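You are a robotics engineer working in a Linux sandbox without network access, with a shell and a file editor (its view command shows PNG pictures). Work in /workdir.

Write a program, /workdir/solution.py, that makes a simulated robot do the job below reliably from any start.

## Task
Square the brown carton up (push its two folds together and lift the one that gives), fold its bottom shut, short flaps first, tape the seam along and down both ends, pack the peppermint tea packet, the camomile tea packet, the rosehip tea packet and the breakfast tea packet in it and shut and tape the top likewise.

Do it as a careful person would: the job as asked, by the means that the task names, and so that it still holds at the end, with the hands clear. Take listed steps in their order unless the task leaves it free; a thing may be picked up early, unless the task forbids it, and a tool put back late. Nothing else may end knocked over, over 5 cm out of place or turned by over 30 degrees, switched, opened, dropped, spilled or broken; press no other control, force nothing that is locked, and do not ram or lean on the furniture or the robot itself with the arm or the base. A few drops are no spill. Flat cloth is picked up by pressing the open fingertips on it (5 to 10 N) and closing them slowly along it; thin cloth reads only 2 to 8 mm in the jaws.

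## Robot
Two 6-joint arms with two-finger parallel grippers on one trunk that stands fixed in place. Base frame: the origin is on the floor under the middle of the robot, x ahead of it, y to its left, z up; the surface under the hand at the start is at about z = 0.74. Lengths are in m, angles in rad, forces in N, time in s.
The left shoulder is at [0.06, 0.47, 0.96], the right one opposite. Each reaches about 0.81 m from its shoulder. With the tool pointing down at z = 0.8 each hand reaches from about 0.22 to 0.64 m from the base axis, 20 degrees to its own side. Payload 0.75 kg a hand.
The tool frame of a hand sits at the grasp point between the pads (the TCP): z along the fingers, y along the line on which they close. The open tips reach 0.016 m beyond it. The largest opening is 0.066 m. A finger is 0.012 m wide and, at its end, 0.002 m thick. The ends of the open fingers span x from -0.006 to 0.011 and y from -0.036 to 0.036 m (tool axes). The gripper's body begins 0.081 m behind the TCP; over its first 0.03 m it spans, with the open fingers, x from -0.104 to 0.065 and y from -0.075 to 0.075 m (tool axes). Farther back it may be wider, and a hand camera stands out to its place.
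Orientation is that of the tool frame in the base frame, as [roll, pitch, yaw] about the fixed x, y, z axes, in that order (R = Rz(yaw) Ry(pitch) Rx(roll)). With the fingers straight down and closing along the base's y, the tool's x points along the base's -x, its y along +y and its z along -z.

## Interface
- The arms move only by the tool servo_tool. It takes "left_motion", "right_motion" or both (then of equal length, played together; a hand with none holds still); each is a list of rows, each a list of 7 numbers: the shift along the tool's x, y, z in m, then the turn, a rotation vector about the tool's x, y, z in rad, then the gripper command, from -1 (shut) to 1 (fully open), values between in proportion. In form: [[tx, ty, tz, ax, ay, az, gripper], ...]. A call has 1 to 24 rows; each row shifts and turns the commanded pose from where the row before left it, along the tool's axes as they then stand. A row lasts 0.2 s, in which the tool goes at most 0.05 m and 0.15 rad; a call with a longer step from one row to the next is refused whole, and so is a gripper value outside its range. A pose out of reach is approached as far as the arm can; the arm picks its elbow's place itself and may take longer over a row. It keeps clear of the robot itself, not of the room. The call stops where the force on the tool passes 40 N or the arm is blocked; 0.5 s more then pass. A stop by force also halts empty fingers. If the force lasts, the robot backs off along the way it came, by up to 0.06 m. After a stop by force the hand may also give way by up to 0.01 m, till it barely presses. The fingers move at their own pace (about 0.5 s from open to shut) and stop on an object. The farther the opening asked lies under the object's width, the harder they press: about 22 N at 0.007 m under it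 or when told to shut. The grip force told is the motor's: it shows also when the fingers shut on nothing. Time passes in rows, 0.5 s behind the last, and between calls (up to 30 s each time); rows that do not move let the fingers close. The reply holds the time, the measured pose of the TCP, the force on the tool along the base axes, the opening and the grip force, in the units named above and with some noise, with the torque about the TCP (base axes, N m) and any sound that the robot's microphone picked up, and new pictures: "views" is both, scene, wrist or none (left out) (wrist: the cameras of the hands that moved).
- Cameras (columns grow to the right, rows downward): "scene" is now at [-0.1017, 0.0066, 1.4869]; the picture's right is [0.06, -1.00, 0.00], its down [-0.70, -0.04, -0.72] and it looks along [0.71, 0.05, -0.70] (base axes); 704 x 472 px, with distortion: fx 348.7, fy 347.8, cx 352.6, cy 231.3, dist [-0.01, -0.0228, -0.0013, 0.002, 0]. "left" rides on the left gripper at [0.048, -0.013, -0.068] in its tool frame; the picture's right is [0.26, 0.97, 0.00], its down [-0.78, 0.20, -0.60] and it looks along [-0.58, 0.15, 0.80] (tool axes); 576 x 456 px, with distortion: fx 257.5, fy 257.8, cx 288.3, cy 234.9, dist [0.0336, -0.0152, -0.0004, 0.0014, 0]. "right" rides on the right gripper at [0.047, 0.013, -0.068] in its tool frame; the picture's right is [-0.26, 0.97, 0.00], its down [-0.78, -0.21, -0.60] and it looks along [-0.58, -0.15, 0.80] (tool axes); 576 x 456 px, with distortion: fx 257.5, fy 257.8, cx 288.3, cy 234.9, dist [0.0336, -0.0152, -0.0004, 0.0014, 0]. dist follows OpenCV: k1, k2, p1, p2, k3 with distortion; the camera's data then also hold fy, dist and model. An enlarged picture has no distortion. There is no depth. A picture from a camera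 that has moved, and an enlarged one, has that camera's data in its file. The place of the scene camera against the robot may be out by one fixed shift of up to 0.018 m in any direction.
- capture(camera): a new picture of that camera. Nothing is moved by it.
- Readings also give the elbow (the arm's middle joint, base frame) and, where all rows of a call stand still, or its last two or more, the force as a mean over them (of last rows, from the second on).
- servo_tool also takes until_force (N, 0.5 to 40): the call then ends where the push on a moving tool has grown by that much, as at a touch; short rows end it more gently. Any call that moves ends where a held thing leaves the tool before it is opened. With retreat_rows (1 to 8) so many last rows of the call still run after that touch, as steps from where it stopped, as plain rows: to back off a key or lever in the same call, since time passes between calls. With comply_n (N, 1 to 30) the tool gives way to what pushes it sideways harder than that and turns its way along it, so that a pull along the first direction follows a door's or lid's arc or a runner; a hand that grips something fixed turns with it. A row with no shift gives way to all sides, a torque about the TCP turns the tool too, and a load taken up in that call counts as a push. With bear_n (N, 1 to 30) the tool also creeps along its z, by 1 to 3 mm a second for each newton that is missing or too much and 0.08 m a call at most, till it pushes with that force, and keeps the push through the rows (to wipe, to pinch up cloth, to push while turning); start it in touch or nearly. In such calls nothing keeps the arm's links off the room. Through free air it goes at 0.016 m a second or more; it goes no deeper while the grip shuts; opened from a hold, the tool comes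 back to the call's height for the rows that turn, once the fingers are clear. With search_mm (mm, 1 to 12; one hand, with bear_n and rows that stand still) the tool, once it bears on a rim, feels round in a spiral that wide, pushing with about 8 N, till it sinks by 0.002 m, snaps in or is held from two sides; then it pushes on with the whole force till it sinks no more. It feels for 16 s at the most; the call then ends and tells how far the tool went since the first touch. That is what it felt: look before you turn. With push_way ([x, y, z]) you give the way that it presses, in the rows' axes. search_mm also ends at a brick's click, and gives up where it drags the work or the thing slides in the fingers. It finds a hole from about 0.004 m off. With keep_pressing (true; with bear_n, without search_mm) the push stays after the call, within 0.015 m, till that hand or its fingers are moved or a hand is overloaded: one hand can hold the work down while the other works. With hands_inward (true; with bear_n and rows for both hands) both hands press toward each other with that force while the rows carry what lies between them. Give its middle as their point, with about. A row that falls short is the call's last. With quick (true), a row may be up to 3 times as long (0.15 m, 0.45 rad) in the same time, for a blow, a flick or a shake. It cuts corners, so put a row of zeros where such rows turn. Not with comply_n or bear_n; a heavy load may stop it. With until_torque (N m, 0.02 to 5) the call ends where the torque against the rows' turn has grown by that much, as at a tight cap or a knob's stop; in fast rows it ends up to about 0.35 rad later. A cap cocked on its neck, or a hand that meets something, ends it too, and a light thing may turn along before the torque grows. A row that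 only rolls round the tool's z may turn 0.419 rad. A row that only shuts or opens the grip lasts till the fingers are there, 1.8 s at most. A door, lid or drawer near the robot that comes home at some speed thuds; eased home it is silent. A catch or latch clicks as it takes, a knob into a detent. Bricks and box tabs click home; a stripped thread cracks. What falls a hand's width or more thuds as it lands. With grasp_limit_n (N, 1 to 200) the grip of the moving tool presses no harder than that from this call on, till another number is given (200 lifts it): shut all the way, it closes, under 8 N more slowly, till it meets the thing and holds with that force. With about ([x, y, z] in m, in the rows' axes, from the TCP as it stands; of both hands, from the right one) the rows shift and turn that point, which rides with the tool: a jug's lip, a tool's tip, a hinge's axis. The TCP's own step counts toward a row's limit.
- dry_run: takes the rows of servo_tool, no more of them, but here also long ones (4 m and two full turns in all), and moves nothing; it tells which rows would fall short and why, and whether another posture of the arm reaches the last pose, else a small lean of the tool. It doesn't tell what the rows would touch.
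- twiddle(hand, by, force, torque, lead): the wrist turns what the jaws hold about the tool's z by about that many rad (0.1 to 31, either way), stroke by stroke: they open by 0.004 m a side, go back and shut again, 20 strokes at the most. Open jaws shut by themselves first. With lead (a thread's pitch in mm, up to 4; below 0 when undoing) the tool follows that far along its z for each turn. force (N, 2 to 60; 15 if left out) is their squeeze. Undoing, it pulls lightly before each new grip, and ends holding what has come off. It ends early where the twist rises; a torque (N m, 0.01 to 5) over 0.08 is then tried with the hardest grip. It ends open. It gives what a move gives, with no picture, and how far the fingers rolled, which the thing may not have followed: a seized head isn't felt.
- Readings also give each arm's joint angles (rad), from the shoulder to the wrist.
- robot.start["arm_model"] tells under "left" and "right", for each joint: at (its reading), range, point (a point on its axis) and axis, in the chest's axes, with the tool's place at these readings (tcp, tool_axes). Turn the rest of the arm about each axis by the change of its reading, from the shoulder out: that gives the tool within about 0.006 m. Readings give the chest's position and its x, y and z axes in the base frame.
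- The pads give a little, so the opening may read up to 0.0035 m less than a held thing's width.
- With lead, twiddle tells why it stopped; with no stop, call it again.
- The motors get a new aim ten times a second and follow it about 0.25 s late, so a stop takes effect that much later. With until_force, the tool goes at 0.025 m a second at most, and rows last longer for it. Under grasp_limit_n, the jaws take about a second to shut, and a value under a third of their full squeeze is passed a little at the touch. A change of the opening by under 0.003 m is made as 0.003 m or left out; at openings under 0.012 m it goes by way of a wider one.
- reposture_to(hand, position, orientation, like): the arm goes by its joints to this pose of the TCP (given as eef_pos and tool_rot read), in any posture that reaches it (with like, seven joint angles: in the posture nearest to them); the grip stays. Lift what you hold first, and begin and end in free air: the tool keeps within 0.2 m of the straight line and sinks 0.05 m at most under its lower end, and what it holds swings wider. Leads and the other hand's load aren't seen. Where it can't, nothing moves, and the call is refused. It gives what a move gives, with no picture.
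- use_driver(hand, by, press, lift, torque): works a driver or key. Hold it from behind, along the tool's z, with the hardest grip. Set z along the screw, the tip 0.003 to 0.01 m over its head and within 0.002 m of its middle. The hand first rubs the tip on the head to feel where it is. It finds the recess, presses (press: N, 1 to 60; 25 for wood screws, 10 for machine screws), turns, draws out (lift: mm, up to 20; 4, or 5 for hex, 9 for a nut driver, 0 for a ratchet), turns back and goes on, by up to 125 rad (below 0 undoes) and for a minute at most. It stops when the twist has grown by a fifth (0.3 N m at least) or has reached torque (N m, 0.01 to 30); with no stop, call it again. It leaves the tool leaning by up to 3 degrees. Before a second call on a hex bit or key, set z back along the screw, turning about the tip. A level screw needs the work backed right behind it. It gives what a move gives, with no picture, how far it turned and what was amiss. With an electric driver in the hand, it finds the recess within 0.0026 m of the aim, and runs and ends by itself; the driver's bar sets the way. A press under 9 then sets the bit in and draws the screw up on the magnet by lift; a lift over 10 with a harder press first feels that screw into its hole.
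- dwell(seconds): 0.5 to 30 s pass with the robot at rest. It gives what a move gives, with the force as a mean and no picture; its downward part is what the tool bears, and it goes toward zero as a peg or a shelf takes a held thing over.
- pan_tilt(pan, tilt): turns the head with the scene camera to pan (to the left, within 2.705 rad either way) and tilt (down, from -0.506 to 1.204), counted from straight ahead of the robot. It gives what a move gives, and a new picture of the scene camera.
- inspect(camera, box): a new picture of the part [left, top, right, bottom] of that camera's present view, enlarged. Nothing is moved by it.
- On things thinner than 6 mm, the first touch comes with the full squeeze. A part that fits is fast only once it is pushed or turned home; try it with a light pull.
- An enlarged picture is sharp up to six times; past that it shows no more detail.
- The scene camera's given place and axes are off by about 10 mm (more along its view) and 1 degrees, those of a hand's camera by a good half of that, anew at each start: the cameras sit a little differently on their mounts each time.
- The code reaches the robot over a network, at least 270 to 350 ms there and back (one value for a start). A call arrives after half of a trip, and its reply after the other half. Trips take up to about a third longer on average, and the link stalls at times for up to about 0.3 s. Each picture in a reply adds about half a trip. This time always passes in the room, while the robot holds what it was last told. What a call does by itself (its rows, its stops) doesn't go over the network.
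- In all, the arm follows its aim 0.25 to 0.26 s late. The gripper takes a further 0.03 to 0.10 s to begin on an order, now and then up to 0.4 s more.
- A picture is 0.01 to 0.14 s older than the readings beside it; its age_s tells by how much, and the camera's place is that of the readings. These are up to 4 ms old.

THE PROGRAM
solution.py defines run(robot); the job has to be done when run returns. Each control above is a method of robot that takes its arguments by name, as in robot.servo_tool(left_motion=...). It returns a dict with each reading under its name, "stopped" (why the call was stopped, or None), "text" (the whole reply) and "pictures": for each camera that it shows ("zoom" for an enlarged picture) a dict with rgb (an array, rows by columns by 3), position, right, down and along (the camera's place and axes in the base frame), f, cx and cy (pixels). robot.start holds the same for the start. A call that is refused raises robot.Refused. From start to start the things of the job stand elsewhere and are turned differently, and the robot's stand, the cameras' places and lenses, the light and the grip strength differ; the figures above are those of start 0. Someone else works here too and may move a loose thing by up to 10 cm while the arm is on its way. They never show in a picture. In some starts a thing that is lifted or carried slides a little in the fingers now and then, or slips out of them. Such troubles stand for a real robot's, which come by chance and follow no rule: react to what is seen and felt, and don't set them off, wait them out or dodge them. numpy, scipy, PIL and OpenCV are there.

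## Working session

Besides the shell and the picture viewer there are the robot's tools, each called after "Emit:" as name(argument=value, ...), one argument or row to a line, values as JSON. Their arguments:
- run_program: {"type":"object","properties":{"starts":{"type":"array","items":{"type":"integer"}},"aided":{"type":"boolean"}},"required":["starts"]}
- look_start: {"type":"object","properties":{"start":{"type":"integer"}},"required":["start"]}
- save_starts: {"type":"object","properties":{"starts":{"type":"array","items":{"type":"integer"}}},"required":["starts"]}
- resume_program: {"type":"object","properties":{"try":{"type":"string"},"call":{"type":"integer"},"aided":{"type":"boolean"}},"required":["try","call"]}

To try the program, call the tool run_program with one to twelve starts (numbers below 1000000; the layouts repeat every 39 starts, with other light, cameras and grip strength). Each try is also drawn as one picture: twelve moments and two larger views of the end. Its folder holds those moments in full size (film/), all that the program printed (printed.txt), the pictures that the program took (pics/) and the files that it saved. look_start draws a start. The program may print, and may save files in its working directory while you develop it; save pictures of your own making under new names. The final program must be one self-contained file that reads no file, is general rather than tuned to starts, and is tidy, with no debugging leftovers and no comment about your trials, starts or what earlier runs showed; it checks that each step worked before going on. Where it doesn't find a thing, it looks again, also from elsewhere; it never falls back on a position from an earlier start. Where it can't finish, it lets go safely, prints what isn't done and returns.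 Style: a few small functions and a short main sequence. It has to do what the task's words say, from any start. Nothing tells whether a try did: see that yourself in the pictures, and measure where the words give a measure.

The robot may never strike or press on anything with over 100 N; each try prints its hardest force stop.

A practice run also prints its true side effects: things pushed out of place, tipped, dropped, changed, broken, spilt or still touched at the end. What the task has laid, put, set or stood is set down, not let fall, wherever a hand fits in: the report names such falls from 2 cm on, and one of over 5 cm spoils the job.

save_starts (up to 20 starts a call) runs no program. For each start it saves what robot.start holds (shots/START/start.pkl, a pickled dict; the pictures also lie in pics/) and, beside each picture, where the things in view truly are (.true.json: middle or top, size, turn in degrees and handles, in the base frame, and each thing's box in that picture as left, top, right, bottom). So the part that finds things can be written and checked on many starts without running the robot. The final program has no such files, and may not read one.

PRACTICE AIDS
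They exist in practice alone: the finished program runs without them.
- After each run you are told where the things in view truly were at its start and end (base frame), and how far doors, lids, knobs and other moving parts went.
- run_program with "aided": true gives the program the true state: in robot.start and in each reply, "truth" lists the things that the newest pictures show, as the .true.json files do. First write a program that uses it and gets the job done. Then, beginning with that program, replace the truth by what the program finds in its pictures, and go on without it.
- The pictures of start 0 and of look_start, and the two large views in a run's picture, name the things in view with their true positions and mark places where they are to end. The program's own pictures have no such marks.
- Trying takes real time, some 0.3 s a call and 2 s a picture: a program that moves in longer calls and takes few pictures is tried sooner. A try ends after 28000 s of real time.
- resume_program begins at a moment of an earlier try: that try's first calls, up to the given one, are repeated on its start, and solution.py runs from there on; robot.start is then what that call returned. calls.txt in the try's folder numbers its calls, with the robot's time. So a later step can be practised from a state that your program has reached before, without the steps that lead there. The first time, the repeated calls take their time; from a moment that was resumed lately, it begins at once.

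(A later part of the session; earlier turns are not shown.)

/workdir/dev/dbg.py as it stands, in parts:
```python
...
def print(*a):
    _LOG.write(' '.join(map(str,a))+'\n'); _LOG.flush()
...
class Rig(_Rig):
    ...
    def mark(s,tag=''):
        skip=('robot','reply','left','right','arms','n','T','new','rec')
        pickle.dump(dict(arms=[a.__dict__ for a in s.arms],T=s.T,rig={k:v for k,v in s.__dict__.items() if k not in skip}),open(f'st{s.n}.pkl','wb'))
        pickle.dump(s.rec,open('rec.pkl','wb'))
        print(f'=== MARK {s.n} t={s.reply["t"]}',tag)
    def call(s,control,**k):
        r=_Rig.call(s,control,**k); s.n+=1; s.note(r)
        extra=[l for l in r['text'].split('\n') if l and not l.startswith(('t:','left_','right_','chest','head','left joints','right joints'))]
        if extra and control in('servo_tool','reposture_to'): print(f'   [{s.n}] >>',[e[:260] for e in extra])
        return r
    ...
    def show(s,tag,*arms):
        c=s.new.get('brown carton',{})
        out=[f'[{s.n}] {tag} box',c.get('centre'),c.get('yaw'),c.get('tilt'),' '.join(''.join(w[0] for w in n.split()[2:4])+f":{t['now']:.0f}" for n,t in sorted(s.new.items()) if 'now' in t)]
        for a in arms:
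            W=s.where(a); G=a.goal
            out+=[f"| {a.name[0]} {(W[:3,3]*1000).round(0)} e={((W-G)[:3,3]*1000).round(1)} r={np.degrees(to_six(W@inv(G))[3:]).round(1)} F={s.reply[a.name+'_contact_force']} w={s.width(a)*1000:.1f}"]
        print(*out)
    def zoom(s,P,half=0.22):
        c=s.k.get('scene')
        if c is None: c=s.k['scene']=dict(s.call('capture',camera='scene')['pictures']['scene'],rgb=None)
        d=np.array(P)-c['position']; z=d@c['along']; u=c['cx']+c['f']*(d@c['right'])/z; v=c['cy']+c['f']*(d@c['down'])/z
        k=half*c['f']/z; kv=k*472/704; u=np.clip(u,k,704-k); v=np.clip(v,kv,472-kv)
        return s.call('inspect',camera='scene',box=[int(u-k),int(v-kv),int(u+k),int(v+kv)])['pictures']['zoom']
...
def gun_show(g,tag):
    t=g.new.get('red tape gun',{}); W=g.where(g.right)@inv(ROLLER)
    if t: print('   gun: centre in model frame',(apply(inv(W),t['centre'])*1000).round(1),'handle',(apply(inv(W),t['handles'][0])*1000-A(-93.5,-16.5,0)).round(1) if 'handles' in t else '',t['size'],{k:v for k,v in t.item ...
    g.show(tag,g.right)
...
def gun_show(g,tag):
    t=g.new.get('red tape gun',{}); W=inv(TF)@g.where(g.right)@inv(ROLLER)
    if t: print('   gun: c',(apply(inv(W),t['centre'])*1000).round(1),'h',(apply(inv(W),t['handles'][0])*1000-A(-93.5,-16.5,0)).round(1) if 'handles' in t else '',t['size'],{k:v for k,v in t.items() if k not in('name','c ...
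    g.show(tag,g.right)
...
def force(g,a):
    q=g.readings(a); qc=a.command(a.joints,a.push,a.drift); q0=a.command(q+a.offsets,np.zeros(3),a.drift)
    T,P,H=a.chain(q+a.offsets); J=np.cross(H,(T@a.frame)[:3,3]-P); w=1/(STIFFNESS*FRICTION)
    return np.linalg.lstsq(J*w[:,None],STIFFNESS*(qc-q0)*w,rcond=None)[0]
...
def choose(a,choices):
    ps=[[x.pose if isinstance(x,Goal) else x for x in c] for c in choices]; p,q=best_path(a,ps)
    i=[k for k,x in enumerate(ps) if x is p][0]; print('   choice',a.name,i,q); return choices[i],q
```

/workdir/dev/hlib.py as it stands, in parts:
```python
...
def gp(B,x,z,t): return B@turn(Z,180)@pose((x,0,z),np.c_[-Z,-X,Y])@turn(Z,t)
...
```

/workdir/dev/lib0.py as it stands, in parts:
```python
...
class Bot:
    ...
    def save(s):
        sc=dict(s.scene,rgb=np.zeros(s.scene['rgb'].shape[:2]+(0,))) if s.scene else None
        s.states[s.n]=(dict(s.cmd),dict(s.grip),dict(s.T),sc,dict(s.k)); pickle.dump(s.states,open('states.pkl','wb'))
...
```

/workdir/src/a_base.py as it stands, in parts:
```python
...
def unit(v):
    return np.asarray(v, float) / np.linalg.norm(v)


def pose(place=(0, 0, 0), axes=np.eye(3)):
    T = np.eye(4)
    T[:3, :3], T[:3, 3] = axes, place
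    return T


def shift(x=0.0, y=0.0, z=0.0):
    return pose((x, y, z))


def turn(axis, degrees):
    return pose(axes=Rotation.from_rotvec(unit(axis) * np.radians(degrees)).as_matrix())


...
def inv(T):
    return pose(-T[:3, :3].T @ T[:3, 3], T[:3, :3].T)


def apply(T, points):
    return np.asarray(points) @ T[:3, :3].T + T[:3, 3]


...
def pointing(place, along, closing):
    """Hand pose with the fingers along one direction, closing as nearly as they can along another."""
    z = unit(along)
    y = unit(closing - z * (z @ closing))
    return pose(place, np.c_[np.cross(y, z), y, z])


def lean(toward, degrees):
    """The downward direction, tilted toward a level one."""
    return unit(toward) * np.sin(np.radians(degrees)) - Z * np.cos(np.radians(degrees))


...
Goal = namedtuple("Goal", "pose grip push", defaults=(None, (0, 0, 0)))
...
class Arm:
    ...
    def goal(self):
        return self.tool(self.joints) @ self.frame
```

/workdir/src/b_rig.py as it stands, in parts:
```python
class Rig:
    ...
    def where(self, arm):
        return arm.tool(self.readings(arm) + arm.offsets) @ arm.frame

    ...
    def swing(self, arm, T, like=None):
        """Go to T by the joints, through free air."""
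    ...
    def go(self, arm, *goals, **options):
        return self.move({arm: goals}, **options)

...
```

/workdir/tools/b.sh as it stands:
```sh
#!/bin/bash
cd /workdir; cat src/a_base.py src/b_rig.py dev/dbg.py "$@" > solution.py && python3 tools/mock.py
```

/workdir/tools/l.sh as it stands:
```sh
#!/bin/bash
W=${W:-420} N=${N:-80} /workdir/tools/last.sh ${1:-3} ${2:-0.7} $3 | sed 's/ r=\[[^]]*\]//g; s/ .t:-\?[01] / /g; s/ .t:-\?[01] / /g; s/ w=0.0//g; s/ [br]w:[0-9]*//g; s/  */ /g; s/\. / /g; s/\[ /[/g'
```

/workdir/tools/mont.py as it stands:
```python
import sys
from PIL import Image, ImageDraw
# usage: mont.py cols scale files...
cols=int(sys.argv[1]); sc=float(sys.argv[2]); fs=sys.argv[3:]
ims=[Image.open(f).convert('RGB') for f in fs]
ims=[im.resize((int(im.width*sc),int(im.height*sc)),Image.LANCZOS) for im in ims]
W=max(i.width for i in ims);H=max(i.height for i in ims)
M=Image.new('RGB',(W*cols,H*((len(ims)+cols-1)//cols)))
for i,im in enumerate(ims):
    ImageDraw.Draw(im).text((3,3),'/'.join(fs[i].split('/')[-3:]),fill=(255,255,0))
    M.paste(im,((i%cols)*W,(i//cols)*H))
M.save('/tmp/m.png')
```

```bash
cd /workdir && python3 tools/mont.py 2 0.9 runs/035_start28/pics/143_zoom.png runs/035_start28/pics/144_left.png; cat tools/last.sh; cat dev/shapes.py; cat dev/scan2.py
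```

```text
#!/bin/bash
# last.sh [cols] [scale] [glob]
cd /workdir; date +%T; d=$(ls -d runs/* | sort -t/ -k2 -n | tail -1); cut -c1-${W:-190} $d/log.txt | tail -${N:-70}; ls $d/pics/*_${3:-zoom}.png >/dev/null 2>&1 && python3 tools/mont.py ${1:-2} ${2:-1} $d/pics/*_${3:-zoom}.png
from scipy.spatial import cKDTree
def boxpts(lo,hi,d=0.008):
    ax=[np.linspace(a,b,max(2,int(np.ceil((b-a)/d))+1)) for a,b in zip(lo,hi)]
    P=np.stack(np.meshgrid(*ax,indexing='ij'),-1).reshape(-1,3)
    return P[(np.isclose(P,lo)|np.isclose(P,hi)).any(1)]
def cyl(c,r,z0,z1):
    a=np.linspace(0,6.283,max(8,int(r*700)),endpoint=False); return np.array([[c[0]+k*r*np.cos(t),c[1]+k*r*np.sin(t),z] for t in a for z,k in [(z,1) for z in np.linspace(z0,z1,6)]+[(z0,.6),(z1,.6),(z0,.2),(z1,.2)]])
BODY=np.vstack([boxpts((-.02,-.075,-.097),(.02,.075,-.072)),boxpts((-.038,-.025,-.135),(.03,.025,-.09)),boxpts((-.025,-.025,-.2),(.03,.03,-.135)),
  apply(shift(.053,0,-.08)@turn(Y,45),boxpts((-.008,-.024,-.008),(.008,.024,.008))),apply(shift(-.088,0,-.115)@turn(Y,25),boxpts((-.021,-.024,-.014),(.021,.024,.014))),boxpts((-.07,-.015,-.13),(-.038,.015,-.113))])
def hand_pts(grip):
    w=(grip+1)*0.0165; F=[]
    for z in np.linspace(0.016,-0.072,13):
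        d=0.016-z; hx=np.interp(d,[0,.05,.064,.072,.088],[.006,.019,.027,.02,.02]); yo=np.interp(d,[0,.045,.06],[.002,.023,.026])
        F+=[[x,s*(w+y),z] for x in np.linspace(-hx,hx,4) for y in (min(d*.1,.007),yo) for s in (1,-1)]
    return np.vstack([F,BODY])
GUNPTS=np.vstack([cyl((.0375,.0075),.055,-.026,.026),cyl((.1415,-.0505),.012,-.027,.027),boxpts((-.1535,-.0275,-.017),(-.0235,-.0055,.017)),boxpts((.125,-.035,-.027),(.131,-.026,.027)),boxpts((-.03,-.04,-.029),(.1,.02,-.027))])
def arm_pts(a,q,grip):
    T,P,H=a.chain(q); pts=[apply(T,hand_pts(grip))]; rad=[np.zeros(len(pts[0]))]
    if a.load[0]>3: pts.append(apply(T@a.frame@shift(-0.1415,0.0505),GUNPTS)); rad.append(np.zeros(len(GUNPTS)))
    for i,j,r in ((1,2,.035),(2,3,.03),(3,4,.04)):
        pts.append(np.linspace(P[i],P[j],12)); rad.append(np.full(12,r))
    return np.vstack(pts),np.concatenate(rad)
def gap(A,B):
    (P,r),(Q,s)=A,B; best=9
    for rr in np.unique(s):
        d,_=cKDTree(Q[s==rr]).query(P); best=min(best,(d-r-rr).min())
    return best
def boxgap(A,T,lo,hi):
    P=apply(inv(T),A[0]); d=np.maximum(np.array(lo)-P,P-np.array(hi)); return (np.linalg.norm(np.maximum(d,0),axis=1)+np.minimum(d.max(1),0)-A[1]).min()
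def room(A): return dict(table=(A[0][:,2]-A[1]).min()-TABLE,board=boxgap(A,np.eye(4),(-1,-1,0),(.185,1,.833)),leaflet=boxgap(A,np.eye(4),(.62,-.5,0),(1,.2,1.01)),mast=boxgap(A,np.eye(4),(-.3,-.05,0),(-.1,.05,1.55)))
def panels(B,ang):
    """B at short hinge level; ang = (+x,-x,+y,-y) flap angles"""
    out={}
    for n,yaw,dist,half,z,t in (('+x',0,.1115,.071,0,ang[0]),('-x',180,.1115,.071,0,ang[1]),('+y',90,.076,.11,.004,ang[2]),('-y',270,.076,.11,.004,ang[3])):
        H=B@turn(Z,yaw)@shift(dist,0,z); out['wall'+n]=(H,(-.002,-half,-.09),(.002,half,0)); out['flap'+n]=(H@turn(Y,-t),(-.002,-half,0),(.002,half,.076))
    return out
def expect(g,B,ang,tag=''):
    bad={}
    for a in g.arms:
        P,r=arm_pts(a,a.joints,a.grip); nf=len(hand_pts(0))-len(BODY)
        for n,b in panels(B,ang).items():
            d=boxgap((P[nf:],r[nf:]),*b); f=boxgap((P[80:nf],r[80:nf]),*b)
            if d<0.008: bad[a.name[0]+' body '+n]=round(d*1000)
            if f<0.003: bad[a.name[0]+' finger '+n]=round(f*1000)
    if bad: builtins.print('expect',tag,ang,bad)
__name__='x'; exec(open('dev/scan1.py').read())
a=Arm('right',-1); a.frame=TIPS@inv(pointing([-0.034,-0.0165,-0.022],lean(X,37),Y))@ROLLER
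LOWEST[[3,5]]=-9; HIGHEST[[3,5]]=9
for h in (135,152,170):
  B=shift(.38,-.057,.914)@turn(Z,h); print(h)
  for t in (-50,-25,-5,15,35,55):
    print(f'{t:4d}',*[' '.join(f'{v:5.0f}' for v in np.degrees(p[0][3:]))+' |' if (p:=a.postures(gp(B,x,z,t))) else ' '*18+'|' for x,z in ((-.125,-.05),(-.125,.012),(0,.012),(.125,.012),(.125,-.05),(.125,-.12),(.18,.012))])
```

View /tmp/m.png

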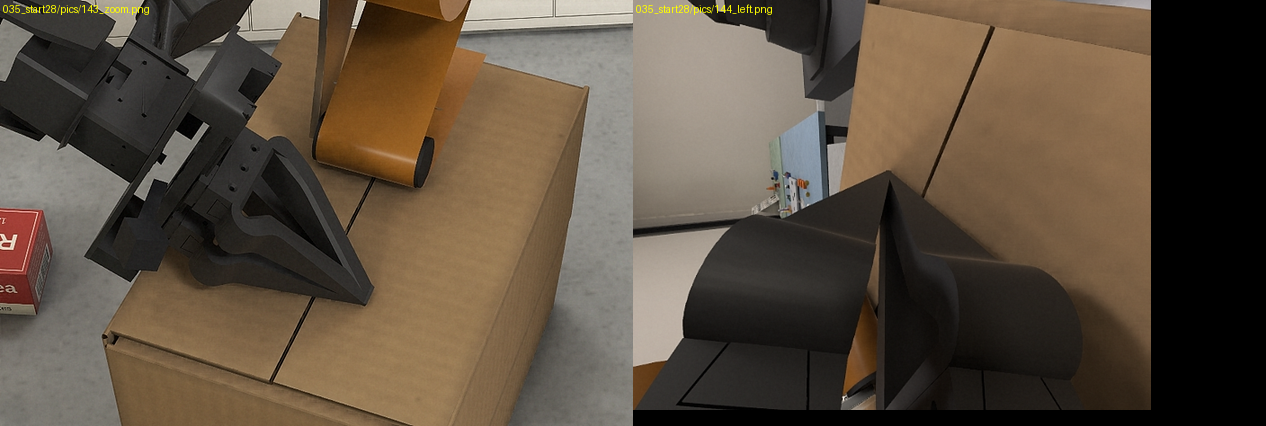

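```bash
cd /workdir && cat > dev/h5.py <<'EOF'
@guarded
def run(robot):
    g=Rig(robot,('035_start28',105)); L,R=g.arms; B=g.k['B']; d=-B[:3,0]
    s=np.sign(L.goal[2,1])
    pin=B@pointing((-0.02,0.047,0),lean(-Y,50),s*Z)
    g.go(L,Goal(shift(z=0.02)@L.goal),speed=0.05); g.go(L,shift(z=0.02)@pin,speed=0.1); g.go(L,Goal(pin,push=-8*Z),speed=0.04); g.show('pin',L)
    g.go(R,Goal(gp(B,0.105,0.012,-10),push=-Z*6),speed=0.04); gun_show(g,f'end {force(g,R).round(1)}'); print(R.joints); g.mark()
    N=apply(B,(-0.13,0,-0.02))
    g.go(R,Goal(gp(B,0.115,0.014,-10)),Goal(gp(B,0.19,0.012,-20)),speed=0.03); gun_show(g,f'over {force(g,R).round(1)}'); g.zoom(N,0.13); g.mark()
    for x,z,t in ((0.19,0.0,-35),(0.19,-0.01,-45),(0.19,-0.02,-55),(0.21,-0.03,-55)):
        g.go(R,Goal(gp(B,x,z,t)),speed=0.03,rate=0.3); g.zoom(N,0.13); gun_show(g,f'cut {t} {force(g,R).round(1)}'); g.mark()
    print([n for n in g.new])
EOF
tools/b.sh dev/hlib.py dev/h5.py
```

```text
line [406, 420] move {'arms': 43}
line [406, 420] move {'arms': 38}
line [406, 420] move {'arms': 37}
line [406, 421] move {'arms': 19}
line [406, 423] move {'arms': 32}
line [406, 425] move {'arms': 28}
line [406, 425] move {'arms': 20}
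line [406, 425] move {'arms': 18}
line [406, 425] move {'arms': 18}
mock ok
```

Emit:
resume_program(
  try="035_start28",
  call=105,
  aided=true,
)

```text
start 28: the program ran to its end; ended at 247 s after 14 calls; force stops 0; side effects: tea carton front bottom is still touched; tape gun is still touched; picture: runs/036_start28/film.png
truly, at the start (base frame, m): brown carton middle [0.438, -0.094, 0.742], turned -89.0 degrees; peppermint tea packet middle [0.347, 0.184, 0.759], turned -4.0 degrees; brown carton inside top [0.396, -0.094, 0.818], turned -89.0 degrees; camomile tea packet middle [0.47, 0.312, 0.759], turned -43.0 degrees; rosehip tea packet middle [0.492, 0.157, 0.759], turned 72.0 degrees; breakfast tea packet middle [0.655, 0.24, 0.759], turned -165.0 degrees; brown carton left bottom flap middle [0.355, -0.06, 0.748], turned to 0.0 degrees (shut 90.0, open 0.0); brown carton front bottom flap middle [0.352, -0.095, 0.742], turned to 0.0 degrees (shut 90.0, open 0.0); brown carton left wall middle [0.438, -0.058, 0.748], turned to 2.0 degrees (shut 90.0, open 0.0); brown carton back bottom flap middle [0.355, -0.245, 0.751], turned to 0.0 degrees (shut 90.0, open 0.0); brown carton back wall middle [0.442, -0.243, 0.751], turned to 178.0 degrees (shut 90.0, open 0.0); brown carton left top flap middle [0.52, -0.057, 0.748], turned to 0.0 degrees (shut 90.0, open 0.0); brown carton front top flap middle [0.525, -0.092, 0.742], turned to 0.0 degrees (shut 90.0, open 0.0); brown carton back top flap middle [0.528, -0.242, 0.751], turned to 0.0 degrees (shut 90.0, open 0.0)
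truly, at the end (base frame, m): brown carton middle [0.416, 0.011, 0.864], turned 152.0 degrees; peppermint tea packet middle [0.347, 0.184, 0.759], turned -4.0 degrees; brown carton inside top [0.381, -0.056, 0.906], turned 152.0 degrees; camomile tea packet middle [0.47, 0.312, 0.759], turned -43.0 degrees; rosehip tea packet middle [0.5, 0.158, 0.759], turned 79.0 degrees; breakfast tea packet middle [0.655, 0.24, 0.759], turned -165.0 degrees; brown carton front bottom flap middle [0.399, -0.022, 0.912], turned to 90.3 degrees (shut 90.0, open 0.0); red tape gun middle [0.355, -0.035, 0.991], turned 153.0 degrees; brown carton right bottom flap middle [0.315, -0.022, 0.908], turned to 90.0 degrees (shut 90.0, open 0.0); brown carton back bottom flap middle [0.362, -0.091, 0.912], turned to 90.2 degrees (shut 90.0, open 0.0); brown carton right wall middle [0.282, -0.005, 0.864], turned to 89.9 degrees (shut 90.0, open 0.0); brown carton back wall middle [0.345, -0.125, 0.864], turned to 90.1 degrees (shut 90.0, open 0.0); brown carton front top flap middle [0.416, 0.011, 0.777], turned to 0.2 degrees (shut 90.0, open 0.0); brown carton right top flap middle [0.282, -0.004, 0.781], turned to -0.0 degrees (shut 90.0, open 0.0); brown carton back top flap middle [0.345, -0.124, 0.778], turned to 1.6 degrees (shut 90.0, open 0.0); leaflet middle [0.767, -0.124, 0.873], turned -93.0 degrees
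truly, parts that move: brown carton left bottom flap turns from 90 (shut) to 0 (open) degrees: 0 at the start, 0 to 90 on the way, 90 at the end; brown carton front bottom flap turns from 90 (shut) to 0 (open) degrees: 0 at the start, 0 to 90.3 on the way, 90.3 at the end; brown carton left wall turns from 90 (shut) to 0 (open) degrees: 2 at the start, 2 to 89.9 on the way, 89.9 at the end; brown carton back bottom flap turns from 90 (shut) to 0 (open) degrees: 0 at the start, 0 to 90.3 on the way, 90.2 at the end; brown carton back wall turns from 90 (shut) to 0 (open) degrees: 178 at the start, 90.1 to 178 on the way, 90.1 at the end; brown carton left top flap turns from 90 (shut) to 0 (open) degrees: 0 at the start, 0 to 0 on the way, 0 at the end; brown carton front top flap turns from 90 (shut) to 0 (open) degrees: 0 at the start, 0 to 0.2 on the way, 0.2 at the end; brown carton back top flap turns from 90 (shut) to 0 (open) degrees: 0 at the start, 0 to 2.1 on the way, 1.6 at the end
```

```bash
cd /workdir && tools/l.sh 3 0.7
```

```text
03:12:22
[108] pin box [0.416, 0.011, 0.864] 152.0 90 bb:90 bt:2 fb:90 lb:90 lw:90 rb:90 | l [388 1 915.] e=[0 1.3 1.3] F=[-3.3, 4.0, 11.0]
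 [109] >> ['heard: rip, rip, rip']
 gun: c [4.5 -3.8 -2.1] h [4.6 -5 -4.3] [0.307, 0.125, 0.058] {} []
[109] end [-1.8 -0.5 -7.2] box [0.416, 0.011, 0.864] 152.0 90 bb:90 bt:2 fb:90 lb:90 lw:90 rb:90 | r [301 -6 929.] e=[10 -1.6 3.6] F=[4.3, 2.9, 4.4] w=21.8
[0.88 0.07 1.607 0.505 0.622 2.719]
=== MARK 109 t=233.3 
 gun: c [6.4 -2.2 -2.1] h [6 -3.1 -4.2] [0.307, 0.125, 0.058] {} []
[110] over [-0 0.4 -2.6] box [0.416, 0.011, 0.864] 152.0 90 bb:90 bt:2 fb:90 lb:90 lw:90 rb:90 | r [213 34 926.] e=[-2 0.2 -0 ] F=[3.5, 3.8, -2.4] w=21.8
=== MARK 111 t=236.1 
 gun: c [6.8 -0.5 -1.4] h [6.2 -0.1 -3.2] [0.307, 0.125, 0.058] {} []
[113] cut -35 [-0.2 1.1 -2.5] box [0.416, 0.011, 0.864] 152.0 90 bb:90 bt:2 fb:90 lb:90 lw:90 rb:90 | r [216 37 922.] e=[0.9 3.3 8.7] F=[0.2, 1.0, 0.7] w=21.8
=== MARK 113 t=239.3 
 gun: c [4.9 0.7 1.9] h [4.8 0.6 -6.4] [0.307, 0.125, 0.058] {} []
[115] cut -45 [-1.6 1.1 -6.5] box [0.416, 0.011, 0.864] 152.0 90 bb:90 bt:2 fb:90 lb:90 lw:90 rb:90 | r [222 47 944.] e=[7 13 40.4] F=[1.3, -1.4, 15.4] w=21.8
=== MARK 115 t=242.0 
 gun: c [4.1 -5 4.9] h [3.4 8.6 -7.7] [0.307, 0.125, 0.058] {} []
[117] cut -55 [-5.3 5.4 -10.5] box [0.416, 0.011, 0.864] 152.0 90 bb:90 fb:90 lb:90 lw:90 rb:90 | r [245 47 955.] e=[30.2 12.5 61.6] F=[4.6, -4.0, 24.3] w=24.1
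=== MARK 117 t=244.8 
 gun: c [2.3 -4.5 6.5] h [2.8 7.4 -10.3] [0.307, 0.125, 0.058] {} []
[119] cut -55 [-7.9 10.8 -13.5] box [0.416, 0.011, 0.864] 152.0 90 bb:90 fb:90 lb:90 lw:90 rb:90 | r [245 55 957.] e=[48.1 12.1 73.2] F=[13.3, -3.4, 26.4] w=23.7
=== MARK 119 t=246.9 
['brown carton', 'peppermint tea packet', 'brown carton inside', 'camomile tea packet', 'rosehip tea packet', 'breakfast tea packet', 'brown carton front bottom flap', 'red tape gun', 'brown carton right bottom flap', 'brown carton back bottom flap', 'brown carton left bottom flap', 'brown carton right wall', 'brown carton back wall', 'brown carton front top flap', 'brown carton left wall', 'brown carton right top fl
```

View /tmp/m.png

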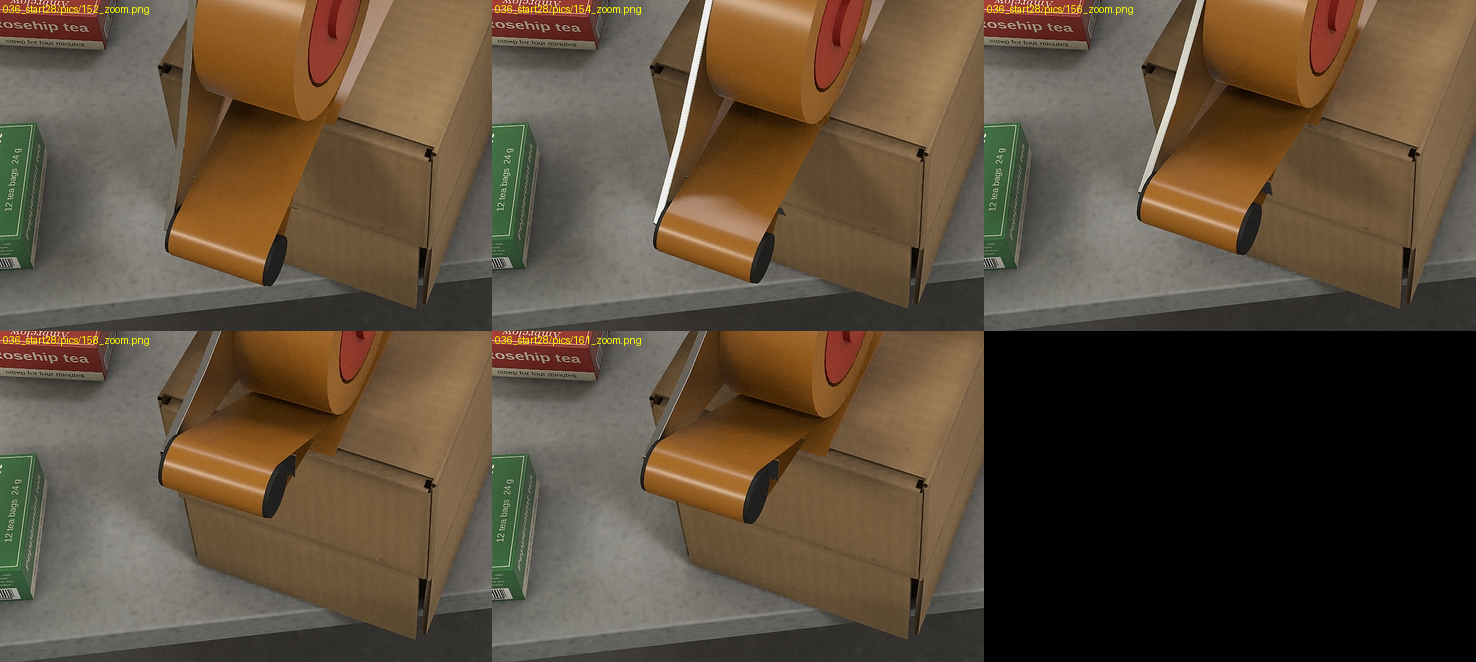

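```bash
cd /workdir && python3 - <<'EOF'
from PIL import Image
import glob
fs=sorted(glob.glob('runs/036_start28/pics/*zoom.png'))
ims=[Image.open(f).crop((200,60,560,420)).resize((720,720),Image.LANCZOS) for f in (fs[0],fs[-1])]
m=Image.new('RGB',(1440,720)); [m.paste(i,(720*k,0)) for k,i in enumerate(ims)]; m.save('/tmp/m.png')
print(Image.open('runs/036_start28/film.png').size)
im=Image.open('runs/036_start28/film.png'); w,h=im.size; im.crop((0,int(h*0.55),w,h)).save('/tmp/f.png')
EOF
```

```text
(1280, 1000)
```

View /tmp/m.png

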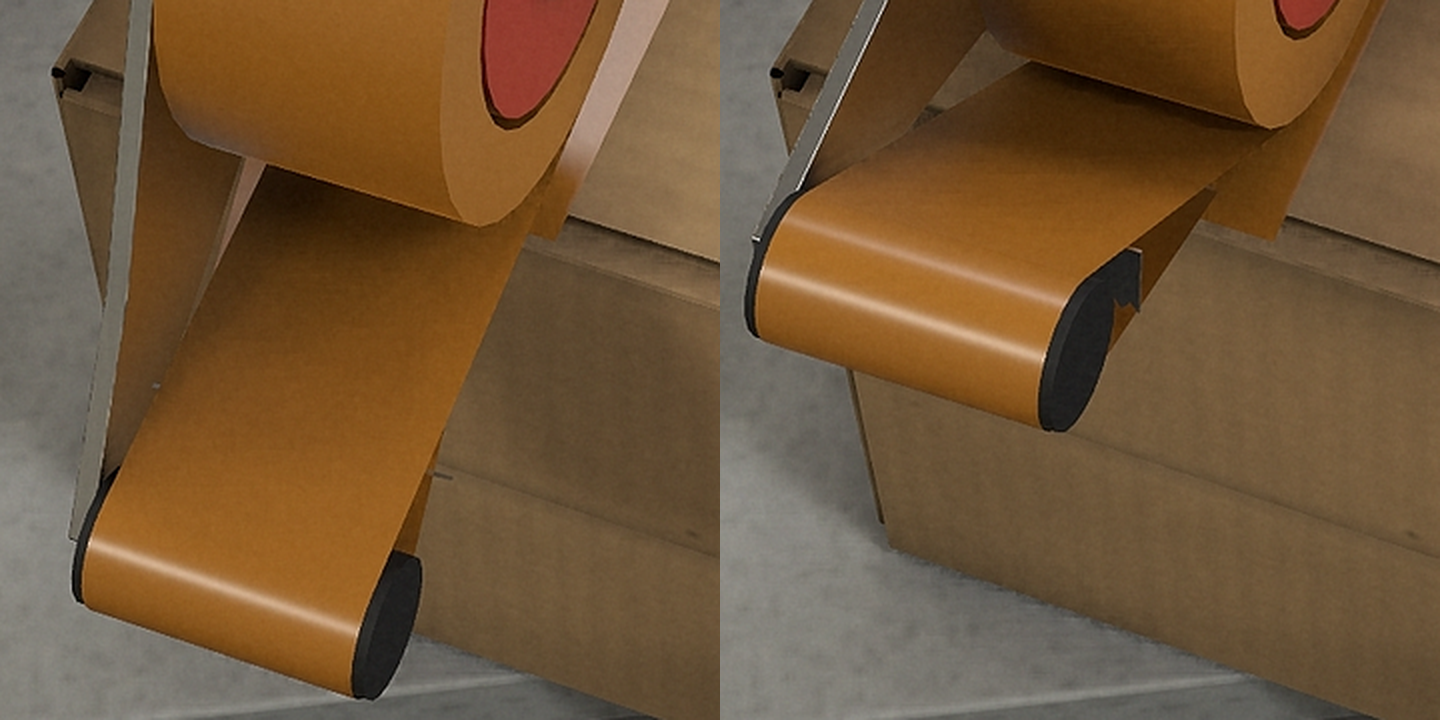

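View /tmp/f.png

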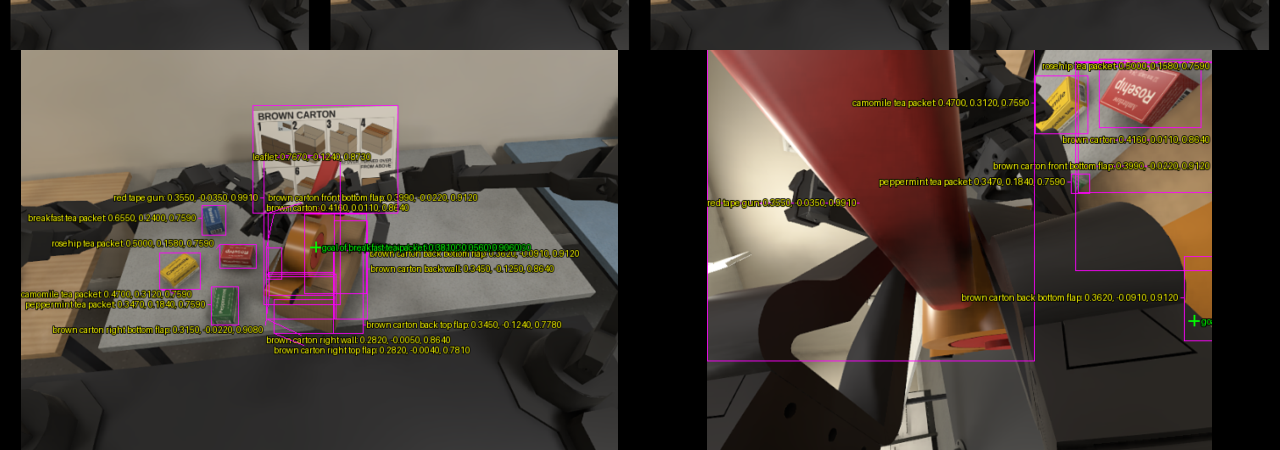

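```bash
cd /workdir && cat >> dev/hlib.py <<'EOF'
def mount(a):
    s=a.side; M=pose([0.0475,-0.013*s,-0.068],Rotation.from_matrix(np.c_[[0.26*s,0.97,0],[-0.78,0.205*s,-0.6],[-0.58,0.15*s,0.8]]).as_matrix()); return M
def eye(a,frm,at,rolls=(0,90,180,270)):
    z=unit(np.subtract(at,frm)); return [pointing(frm,z,-Z+0.01*X)@turn(Z,r)@turn(X,-12)@inv(mount(a))@a.frame for r in rolls]
EOF
cat > dev/h5.py <<'EOF'
@guarded
def run(robot):
    g=Rig(robot,('036_start28',111)); L,R=g.arms; B=g.k['B']; d=-B[:3,0]
    N=apply(B,(-0.13,0,-0.0))
    g.go(L,Goal(shift(z=0.03)@L.goal),speed=0.05); g.go(L,shift(0.02,0.1,0.04)@L.goal); g.show('unpinned',L)
    p,q=choose(L,[[T] for T in eye(L,apply(B,(-0.19,0.2,0.07)),apply(B,(-0.14,0,0)))]); g.swing(L,p[0],q)
    def look(tag):
        g.call('inspect',camera='left',box=[130,40,450,300]); gun_show(g,f'{tag} {force(g,R).round(1)}'); g.mark()
    look('a')
    for x,z,t in ((0.19,-0.015,-20),(0.16,-0.03,-10),(0.16,0.05,-20),(0.19,0.1,-20),(0.19,0.2,-20)):
        g.go(R,Goal(gp(B,x,z,t)),speed=0.04,rate=0.3); look((x,z,t))
    g.zoom(N,0.2); g.show('end')
EOF
tools/b.sh dev/hlib.py dev/h5.py; cat /tmp/mock/log.txt | grep choice
```

```text
line [406, 423] move {'arms': 38}

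    try: f(robot)
  File "/workdir/solution.py", line 429, in run
    g.go(R,Goal(gp(B,x,z,t)),speed=0.04,rate=0.3); look((x,z,t))
  File "/workdir/solution.py", line 210, in go
    return self.move({arm: goals}, **options)
  File "/workdir/tools/mock.py", line 35, in mv
    cur.clear(); r=_mv(s,paths,**k); report(s,'move'); return r
  File "/workdir/solution.py", line 332, in move
    r=_Rig.move(s,paths,**k)
  File "/workdir/solution.py", line 215, in move
    states = {arm: joint_path(arm, goals) for arm, goals in samples.items()}
  File "/workdir/tools/mock.py", line 20, in joint_path
    r=_jp(a,goals); cur[a]=[(q,g.grip) for (q,_),g in zip(r,goals)]; return r
  File "/workdir/solution.py", line 273, in joint_path
    raise Trouble(f"the {arm.name} wrist would have to flip over at {goal.pose[:3, 3].round(3)}")
Trouble: the right wrist would have to flip over at [0.215 0.034 1.029]

   choice left 3 [ 0.709 -0.032  2.569 -0.871 -0.828 -1.508]
```

```bash
cd /workdir && sed -i 's/(0.19,0.1,-20),(0.19,0.2,-20)/(0.16,0.08,-20),(0.08,0.1,-20),(0.0,0.15,-20)/' dev/h5.py && tools/b.sh dev/hlib.py dev/h5.py
```

```text
line [406, 423] move {'arms': 38}
mock ok
```

Emit:
resume_program(
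  try="036_start28",
  call=111,
  aided=true,
)

```text
start 28: the program ran to its end; ended at 261 s after 17 calls; force stops 0; side effects: tape gun is still touched; picture: runs/037_start28/film.png
truly, at the start (base frame, m): brown carton middle [0.438, -0.094, 0.742], turned -89.0 degrees; peppermint tea packet middle [0.347, 0.184, 0.759], turned -4.0 degrees; brown carton inside top [0.396, -0.094, 0.818], turned -89.0 degrees; camomile tea packet middle [0.47, 0.312, 0.759], turned -43.0 degrees; rosehip tea packet middle [0.492, 0.157, 0.759], turned 72.0 degrees; breakfast tea packet middle [0.655, 0.24, 0.759], turned -165.0 degrees; brown carton left bottom flap middle [0.355, -0.06, 0.748], turned to 0.0 degrees (shut 90.0, open 0.0); brown carton front bottom flap middle [0.352, -0.095, 0.742], turned to 0.0 degrees (shut 90.0, open 0.0); brown carton left wall middle [0.438, -0.058, 0.748], turned to 2.0 degrees (shut 90.0, open 0.0); brown carton back bottom flap middle [0.355, -0.245, 0.751], turned to 0.0 degrees (shut 90.0, open 0.0); brown carton back wall middle [0.442, -0.243, 0.751], turned to 178.0 degrees (shut 90.0, open 0.0); brown carton left top flap middle [0.52, -0.057, 0.748], turned to 0.0 degrees (shut 90.0, open 0.0); brown carton front top flap middle [0.525, -0.092, 0.742], turned to 0.0 degrees (shut 90.0, open 0.0); brown carton back top flap middle [0.528, -0.242, 0.751], turned to 0.0 degrees (shut 90.0, open 0.0)
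truly, at the end (base frame, m): brown carton middle [0.417, 0.012, 0.864], turned 152.0 degrees; peppermint tea packet middle [0.347, 0.184, 0.759], turned -4.0 degrees; brown carton inside top [0.381, -0.056, 0.906], turned 152.0 degrees; camomile tea packet middle [0.47, 0.312, 0.759], turned -43.0 degrees; rosehip tea packet middle [0.5, 0.158, 0.759], turned 79.0 degrees; breakfast tea packet middle [0.655, 0.24, 0.759], turned -165.0 degrees; red tape gun middle [0.461, -0.098, 1.177], turned 156.0 degrees; brown carton right wall middle [0.282, -0.004, 0.864], turned to 89.9 degrees (shut 90.0, open 0.0); brown carton right bottom flap middle [0.316, -0.022, 0.908], turned to 90.0 degrees (shut 90.0, open 0.0); brown carton front bottom flap middle [0.399, -0.022, 0.912], turned to 90.3 degrees (shut 90.0, open 0.0); brown carton right top flap middle [0.282, -0.004, 0.782], turned to -0.0 degrees (shut 90.0, open 0.0); brown carton back bottom flap middle [0.363, -0.091, 0.912], turned to 90.2 degrees (shut 90.0, open 0.0); brown carton front top flap middle [0.416, 0.011, 0.778], turned to 0.5 degrees (shut 90.0, open 0.0); brown carton back wall middle [0.345, -0.124, 0.864], turned to 90.1 degrees (shut 90.0, open 0.0); brown carton back top flap middle [0.345, -0.124, 0.778], turned to 1.4 degrees (shut 90.0, open 0.0)
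truly, parts that move: brown carton left bottom flap turns from 90 (shut) to 0 (open) degrees: 0 at the start, 0 to 0 on the way, 0 at the end; brown carton front bottom flap turns from 90 (shut) to 0 (open) degrees: 0 at the start, 0 to 90.3 on the way, 90.3 at the end; brown carton left wall turns from 90 (shut) to 0 (open) degrees: 2 at the start, 2 to 2 on the way, 2 at the end; brown carton back bottom flap turns from 90 (shut) to 0 (open) degrees: 0 at the start, 0 to 90.3 on the way, 90.2 at the end; brown carton back wall turns from 90 (shut) to 0 (open) degrees: 178 at the start, 90.1 to 178 on the way, 90.1 at the end; brown carton left top flap turns from 90 (shut) to 0 (open) degrees: 0 at the start, 0 to 0 on the way, 0 at the end; brown carton front top flap turns from 90 (shut) to 0 (open) degrees: 0 at the start, 0 to 0.5 on the way, 0.5 at the end; brown carton back top flap turns from 90 (shut) to 0 (open) degrees: 0 at the start, 0 to 1.9 on the way, 1.4 at the end
```

```bash
cd /workdir && tools/l.sh 4 0.55 | grep -v MARK
```

```text
03:16:23
[113] unpinned box [0.417, 0.012, 0.864] 152.0 90 bb:90 fb:90 rb:90 | l [410 101 982.] e=[2.3 0.7 -1.5] F=[5.9, -3.7, 0.5]
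 choice left 3 [0.709 -0.032 2.569 -0.871 -0.828 -1.508]
 gun: c [6 -2.1 -2.3] h [6.5 -2.7 -4.3] [0.307, 0.125, 0.058] {} []
[115] a [-0 -0.7 -1.7] box [0.417, 0.012, 0.864] 152.0 90 bb:90 fb:90 rb:90 | r [212 34 925.] e=[-3.3 0.1 -0.4] F=[3.2, 4.1, -2.2] w=21.8
 gun: c [4.9 -2.7 -2.9] h [4.6 -3.2 -4.8] [0.307, 0.125, 0.058] {} []
[117] (0.19, -0.015, -20) [-0.2 -0.8 0.8] box [0.417, 0.012, 0.864] 152.0 90 bb:90 fb:90 rb:90 | r [215 34 900.] e=[-0.1 0.1 1.2] F=[-0.4, 0.7, -1.4] w=21.8
 gun: c [5.8 -2.9 -1.7] h [5 -4 -3.9] [0.307, 0.125, 0.058] {} []
[119] (0.16, -0.03, -10) [0 -3.7 2.2] box [0.417, 0.012, 0.864] 152.0 90 bb:90 fb:90 rb:90 | r [235 25 888.] e=[-6.7 4.6 3.9] F=[0.7, 2.3, -2.0] w=21.8
 gun: c [5.8 -1.9 -2.2] h [5.7 -3.4 -4.2] [0.307, 0.125, 0.058] {} []
[121] (0.16, 0.05, -20) [-0.2 -1.5 1.1] box [0.417, 0.012, 0.864] 152.0 90 bb:90 fb:90 rb:90 | r [242 21 961.] e=[-0.5 0.4 -3.2] F=[-2.9, -3.8, -7.7] w=21.8
 gun: c [5.4 -3.1 -2.4] h [5.1 -4.1 -4.9] [0.307, 0.125, 0.058] {} []
[123] (0.16, 0.08, -20) [-0.8 -2.7 0.2] box [0.417, 0.012, 0.864] 152.0 90 bb:90 fb:90 rb:90 | r [242 22 988.] e=[-0.2 1.1 -5.6] F=[-2.2, -2.1, -8.5] w=21.8
 [124] >> ['heard: snap']
 gun: c [5.5 -2.7 -2.9] h [5.2 -3.8 -4.9] [0.307, 0.125, 0.058] {} []
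[125] (0.08, 0.1, -20) [-0.4 -0.5 -0.5] box [0.417, 0.012, 0.864] 152.0 90 bb:90 fb:90 rb:90 | r [313 -15 1015.] e=[-0.7 0.6 1.2] F=[-7.0, -5.3, -8.3] w=21.8
 gun: c [5.8 -3.2 -0.6] h [5.8 -4.9 -3.8] [0.307, 0.125, 0.058] {} []
[127] (0.0, 0.15, -20) [0.3 0.9 -2.1] box [0.417, 0.012, 0.864] 152.0 90 bb:90 fb:90 rb:90 | r [385 -49 1066.] e=[-0.2 1.7 2.6] F=[-10.0, -5.7, -11.7] w=21.8
[128] end box [0.417, 0.012, 0.864] 152.0 90 bb:90 fb:90 rb:90
```

View /tmp/m.png

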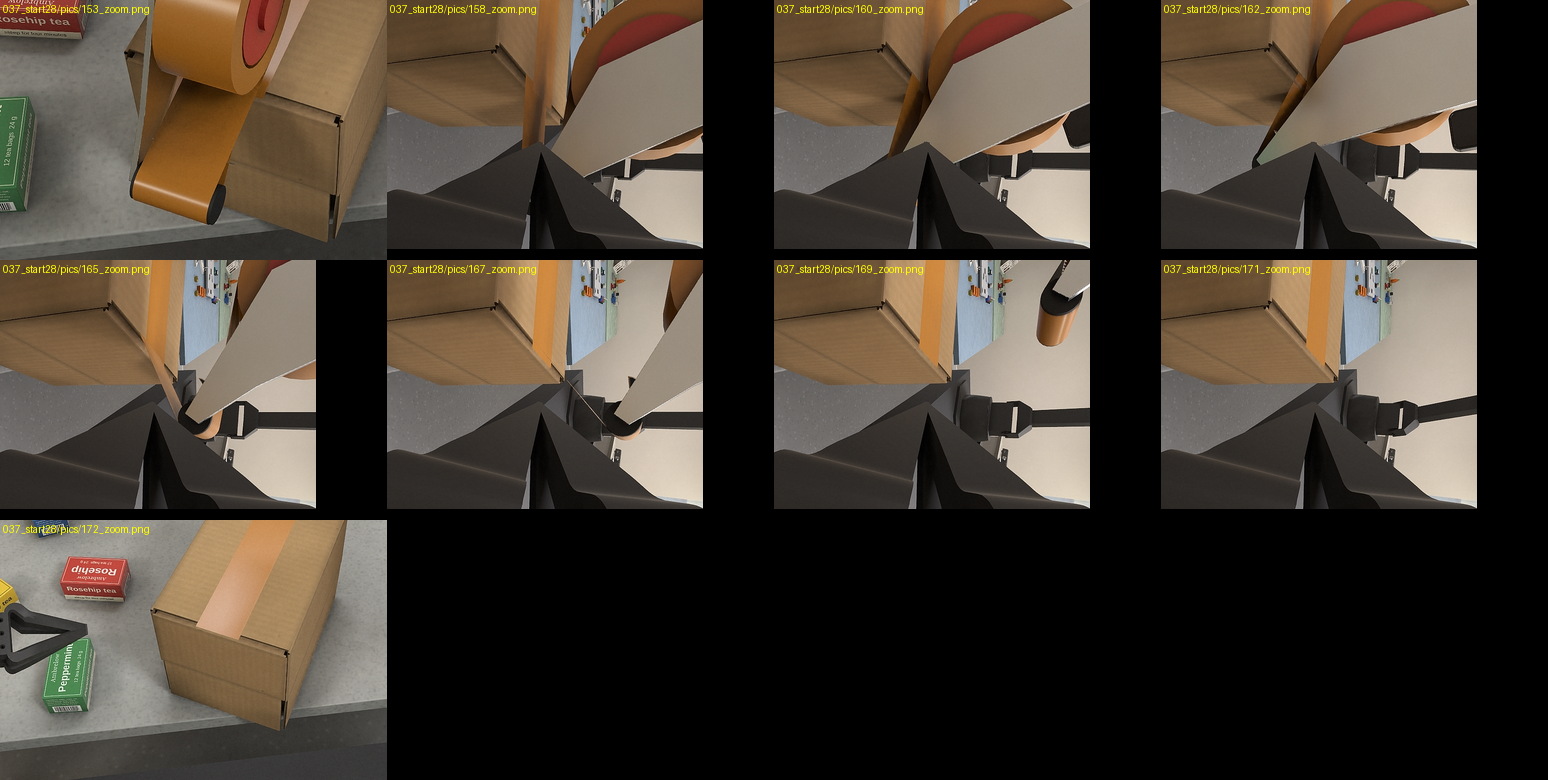

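```bash
cd /workdir
cat > dev/h5.py <<'EOF'
@guarded
def run(robot):
    g=Rig(robot,('036_start28',109)); L,R=g.arms; B=g.k['B']; d=-B[:3,0]
    N=apply(B,(-0.11,0,-0.0))
    for x,z,t,f in ((0.117,0.012,-3,-3*Z),(0.127,0.004,0,-2*Z-2*d),(0.126,-0.01,0,-3*d),(0.126,-0.025,0,-3*d),(0.126,-0.04,0,-3*d)):
        g.go(R,Goal(gp(B,x,z,t),push=f),speed=0.03,rate=0.3); g.zoom(N,0.1); gun_show(g,f'{x,z} {(apply(inv(B),g.where(R)[:3,3])*1000).round()} {force(g,R).round(1)} {R.joints}'); g.mark()
    g.go(R,gp(B,0.16,-0.03,-10),gp(B,0.16,0.06,-20),speed=0.04); g.zoom(N,0.1); g.show('end')
EOF
tools/b.sh dev/hlib.py dev/h5.py
```

```text
line [406, 424] move {'arms': 33}
.3); g.zoom(N,0.1); gun_show(g,f'{x,z} {(apply(inv(B),g.where(R)[:3,3])*1000).round()} {force(g,R).round(1)} {R.joints}'); g.mark()
  File "/workdir/solution.py", line 210, in go
    return self.move({arm: goals}, **options)
  File "/workdir/tools/mock.py", line 35, in mv
    cur.clear(); r=_mv(s,paths,**k); report(s,'move'); return r
  File "/workdir/solution.py", line 332, in move
    r=_Rig.move(s,paths,**k)
  File "/workdir/solution.py", line 215, in move
    states = {arm: joint_path(arm, goals) for arm, goals in samples.items()}
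  File "/workdir/tools/mock.py", line 20, in joint_path
    r=_jp(a,goals); cur[a]=[(q,g.grip) for (q,_),g in zip(r,goals)]; return r
  File "/workdir/solution.py", line 273, in joint_path
    raise Trouble(f"the {arm.name} wrist would have to flip over at {goal.pose[:3, 3].round(3)}")
Trouble: the right wrist would have to flip over at [0.274 0.005 0.92 ]
```

```bash
cd /workdir && sed -i 's/0.012,-3,/0.012,-6,/; s/,0,-2\*Z/,-5,-2*Z/; s/,0,-3\*d/,-4,-3*d/g' dev/h5.py && tools/b.sh dev/hlib.py dev/h5.py | tail -3
```

```text
line [406, 424] move {'arms': 24}
line [406, 425] move {'arms': 27}
mock ok
```

Emit:
resume_program(
  try="036_start28",
  call=109,
  aided=true,
)

```text
start 28: the program ran to its end; ended at 247 s after 12 calls; force stops 0; side effects: tea carton front bottom is still touched; tape gun is still touched; picture: runs/038_start28/film.png
truly, at the start (base frame, m): brown carton middle [0.438, -0.094, 0.742], turned -89.0 degrees; peppermint tea packet middle [0.347, 0.184, 0.759], turned -4.0 degrees; brown carton inside top [0.396, -0.094, 0.818], turned -89.0 degrees; camomile tea packet middle [0.47, 0.312, 0.759], turned -43.0 degrees; rosehip tea packet middle [0.492, 0.157, 0.759], turned 72.0 degrees; breakfast tea packet middle [0.655, 0.24, 0.759], turned -165.0 degrees; brown carton left bottom flap middle [0.355, -0.06, 0.748], turned to 0.0 degrees (shut 90.0, open 0.0); brown carton front bottom flap middle [0.352, -0.095, 0.742], turned to 0.0 degrees (shut 90.0, open 0.0); brown carton left wall middle [0.438, -0.058, 0.748], turned to 2.0 degrees (shut 90.0, open 0.0); brown carton back bottom flap middle [0.355, -0.245, 0.751], turned to 0.0 degrees (shut 90.0, open 0.0); brown carton back wall middle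 [0.442, -0.243, 0.751], turned to 178.0 degrees (shut 90.0, open 0.0); brown carton left top flap middle [0.52, -0.057, 0.748], turned to 0.0 degrees (shut 90.0, open 0.0); brown carton front top flap middle [0.525, -0.092, 0.742], turned to 0.0 degrees (shut 90.0, open 0.0); brown carton back top flap middle [0.528, -0.242, 0.751], turned to 0.0 degrees (shut 90.0, open 0.0)
truly, at the end (base frame, m): brown carton middle [0.417, 0.011, 0.864], turned 152.0 degrees; peppermint tea packet middle [0.347, 0.184, 0.759], turned -4.0 degrees; brown carton inside top [0.381, -0.057, 0.906], turned 152.0 degrees; camomile tea packet middle [0.47, 0.312, 0.759], turned -43.0 degrees; rosehip tea packet middle [0.5, 0.158, 0.759], turned 79.0 degrees; breakfast tea packet middle [0.655, 0.24, 0.759], turned -165.0 degrees; brown carton front bottom flap middle [0.399, -0.023, 0.912], turned to 90.3 degrees (shut 90.0, open 0.0); red tape gun middle [0.321, -0.025, 1.085], turned 156.0 degrees; brown carton right bottom flap middle [0.315, -0.022, 0.908], turned to 90.0 degrees (shut 90.0, open 0.0); brown carton back bottom flap middle [0.363, -0.091, 0.912], turned to 90.2 degrees (shut 90.0, open 0.0); brown carton left bottom flap middle [0.446, -0.091, 0.908], turned to 90.0 degrees (shut 90.0, open 0.0); brown carton right wall middle [0.282, -0.005, 0.864], turned to 89.9 degrees (shut 90.0, open 0.0); brown carton back wall middle [0.345, -0.125, 0.864], turned to 90.1 degrees (shut 90.0, open 0.0); brown carton front top flap middle [0.416, 0.011, 0.778], turned to 0.2 degrees (shut 90.0, open 0.0); brown carton left wall middle [0.48, -0.109, 0.864], turned to 89.9 degrees (shut 90.0, open 0.0); brown carton right top flap middle [0.282, -0.005, 0.782], turned to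 -0.0 degrees (shut 90.0, open 0.0)
truly, parts that move: brown carton left bottom flap turns from 90 (shut) to 0 (open) degrees: 0 at the start, 0 to 90 on the way, 90 at the end; brown carton front bottom flap turns from 90 (shut) to 0 (open) degrees: 0 at the start, 0 to 90.3 on the way, 90.3 at the end; brown carton left wall turns from 90 (shut) to 0 (open) degrees: 2 at the start, 2 to 89.9 on the way, 89.9 at the end; brown carton back bottom flap turns from 90 (shut) to 0 (open) degrees: 0 at the start, 0 to 90.3 on the way, 90.2 at the end; brown carton back wall turns from 90 (shut) to 0 (open) degrees: 178 at the start, 90.1 to 178 on the way, 90.1 at the end; brown carton left top flap turns from 90 (shut) to 0 (open) degrees: 0 at the start, 0 to 0 on the way, 0 at the end; brown carton front top flap turns from 90 (shut) to 0 (open) degrees: 0 at the start, 0 to 0.2 on the way, 0.2 at the end; brown carton back top flap turns from 90 (shut) to 0 (open) degrees: 0 at the start, 0 to 1.9 on the way, 1.7 at the end
```

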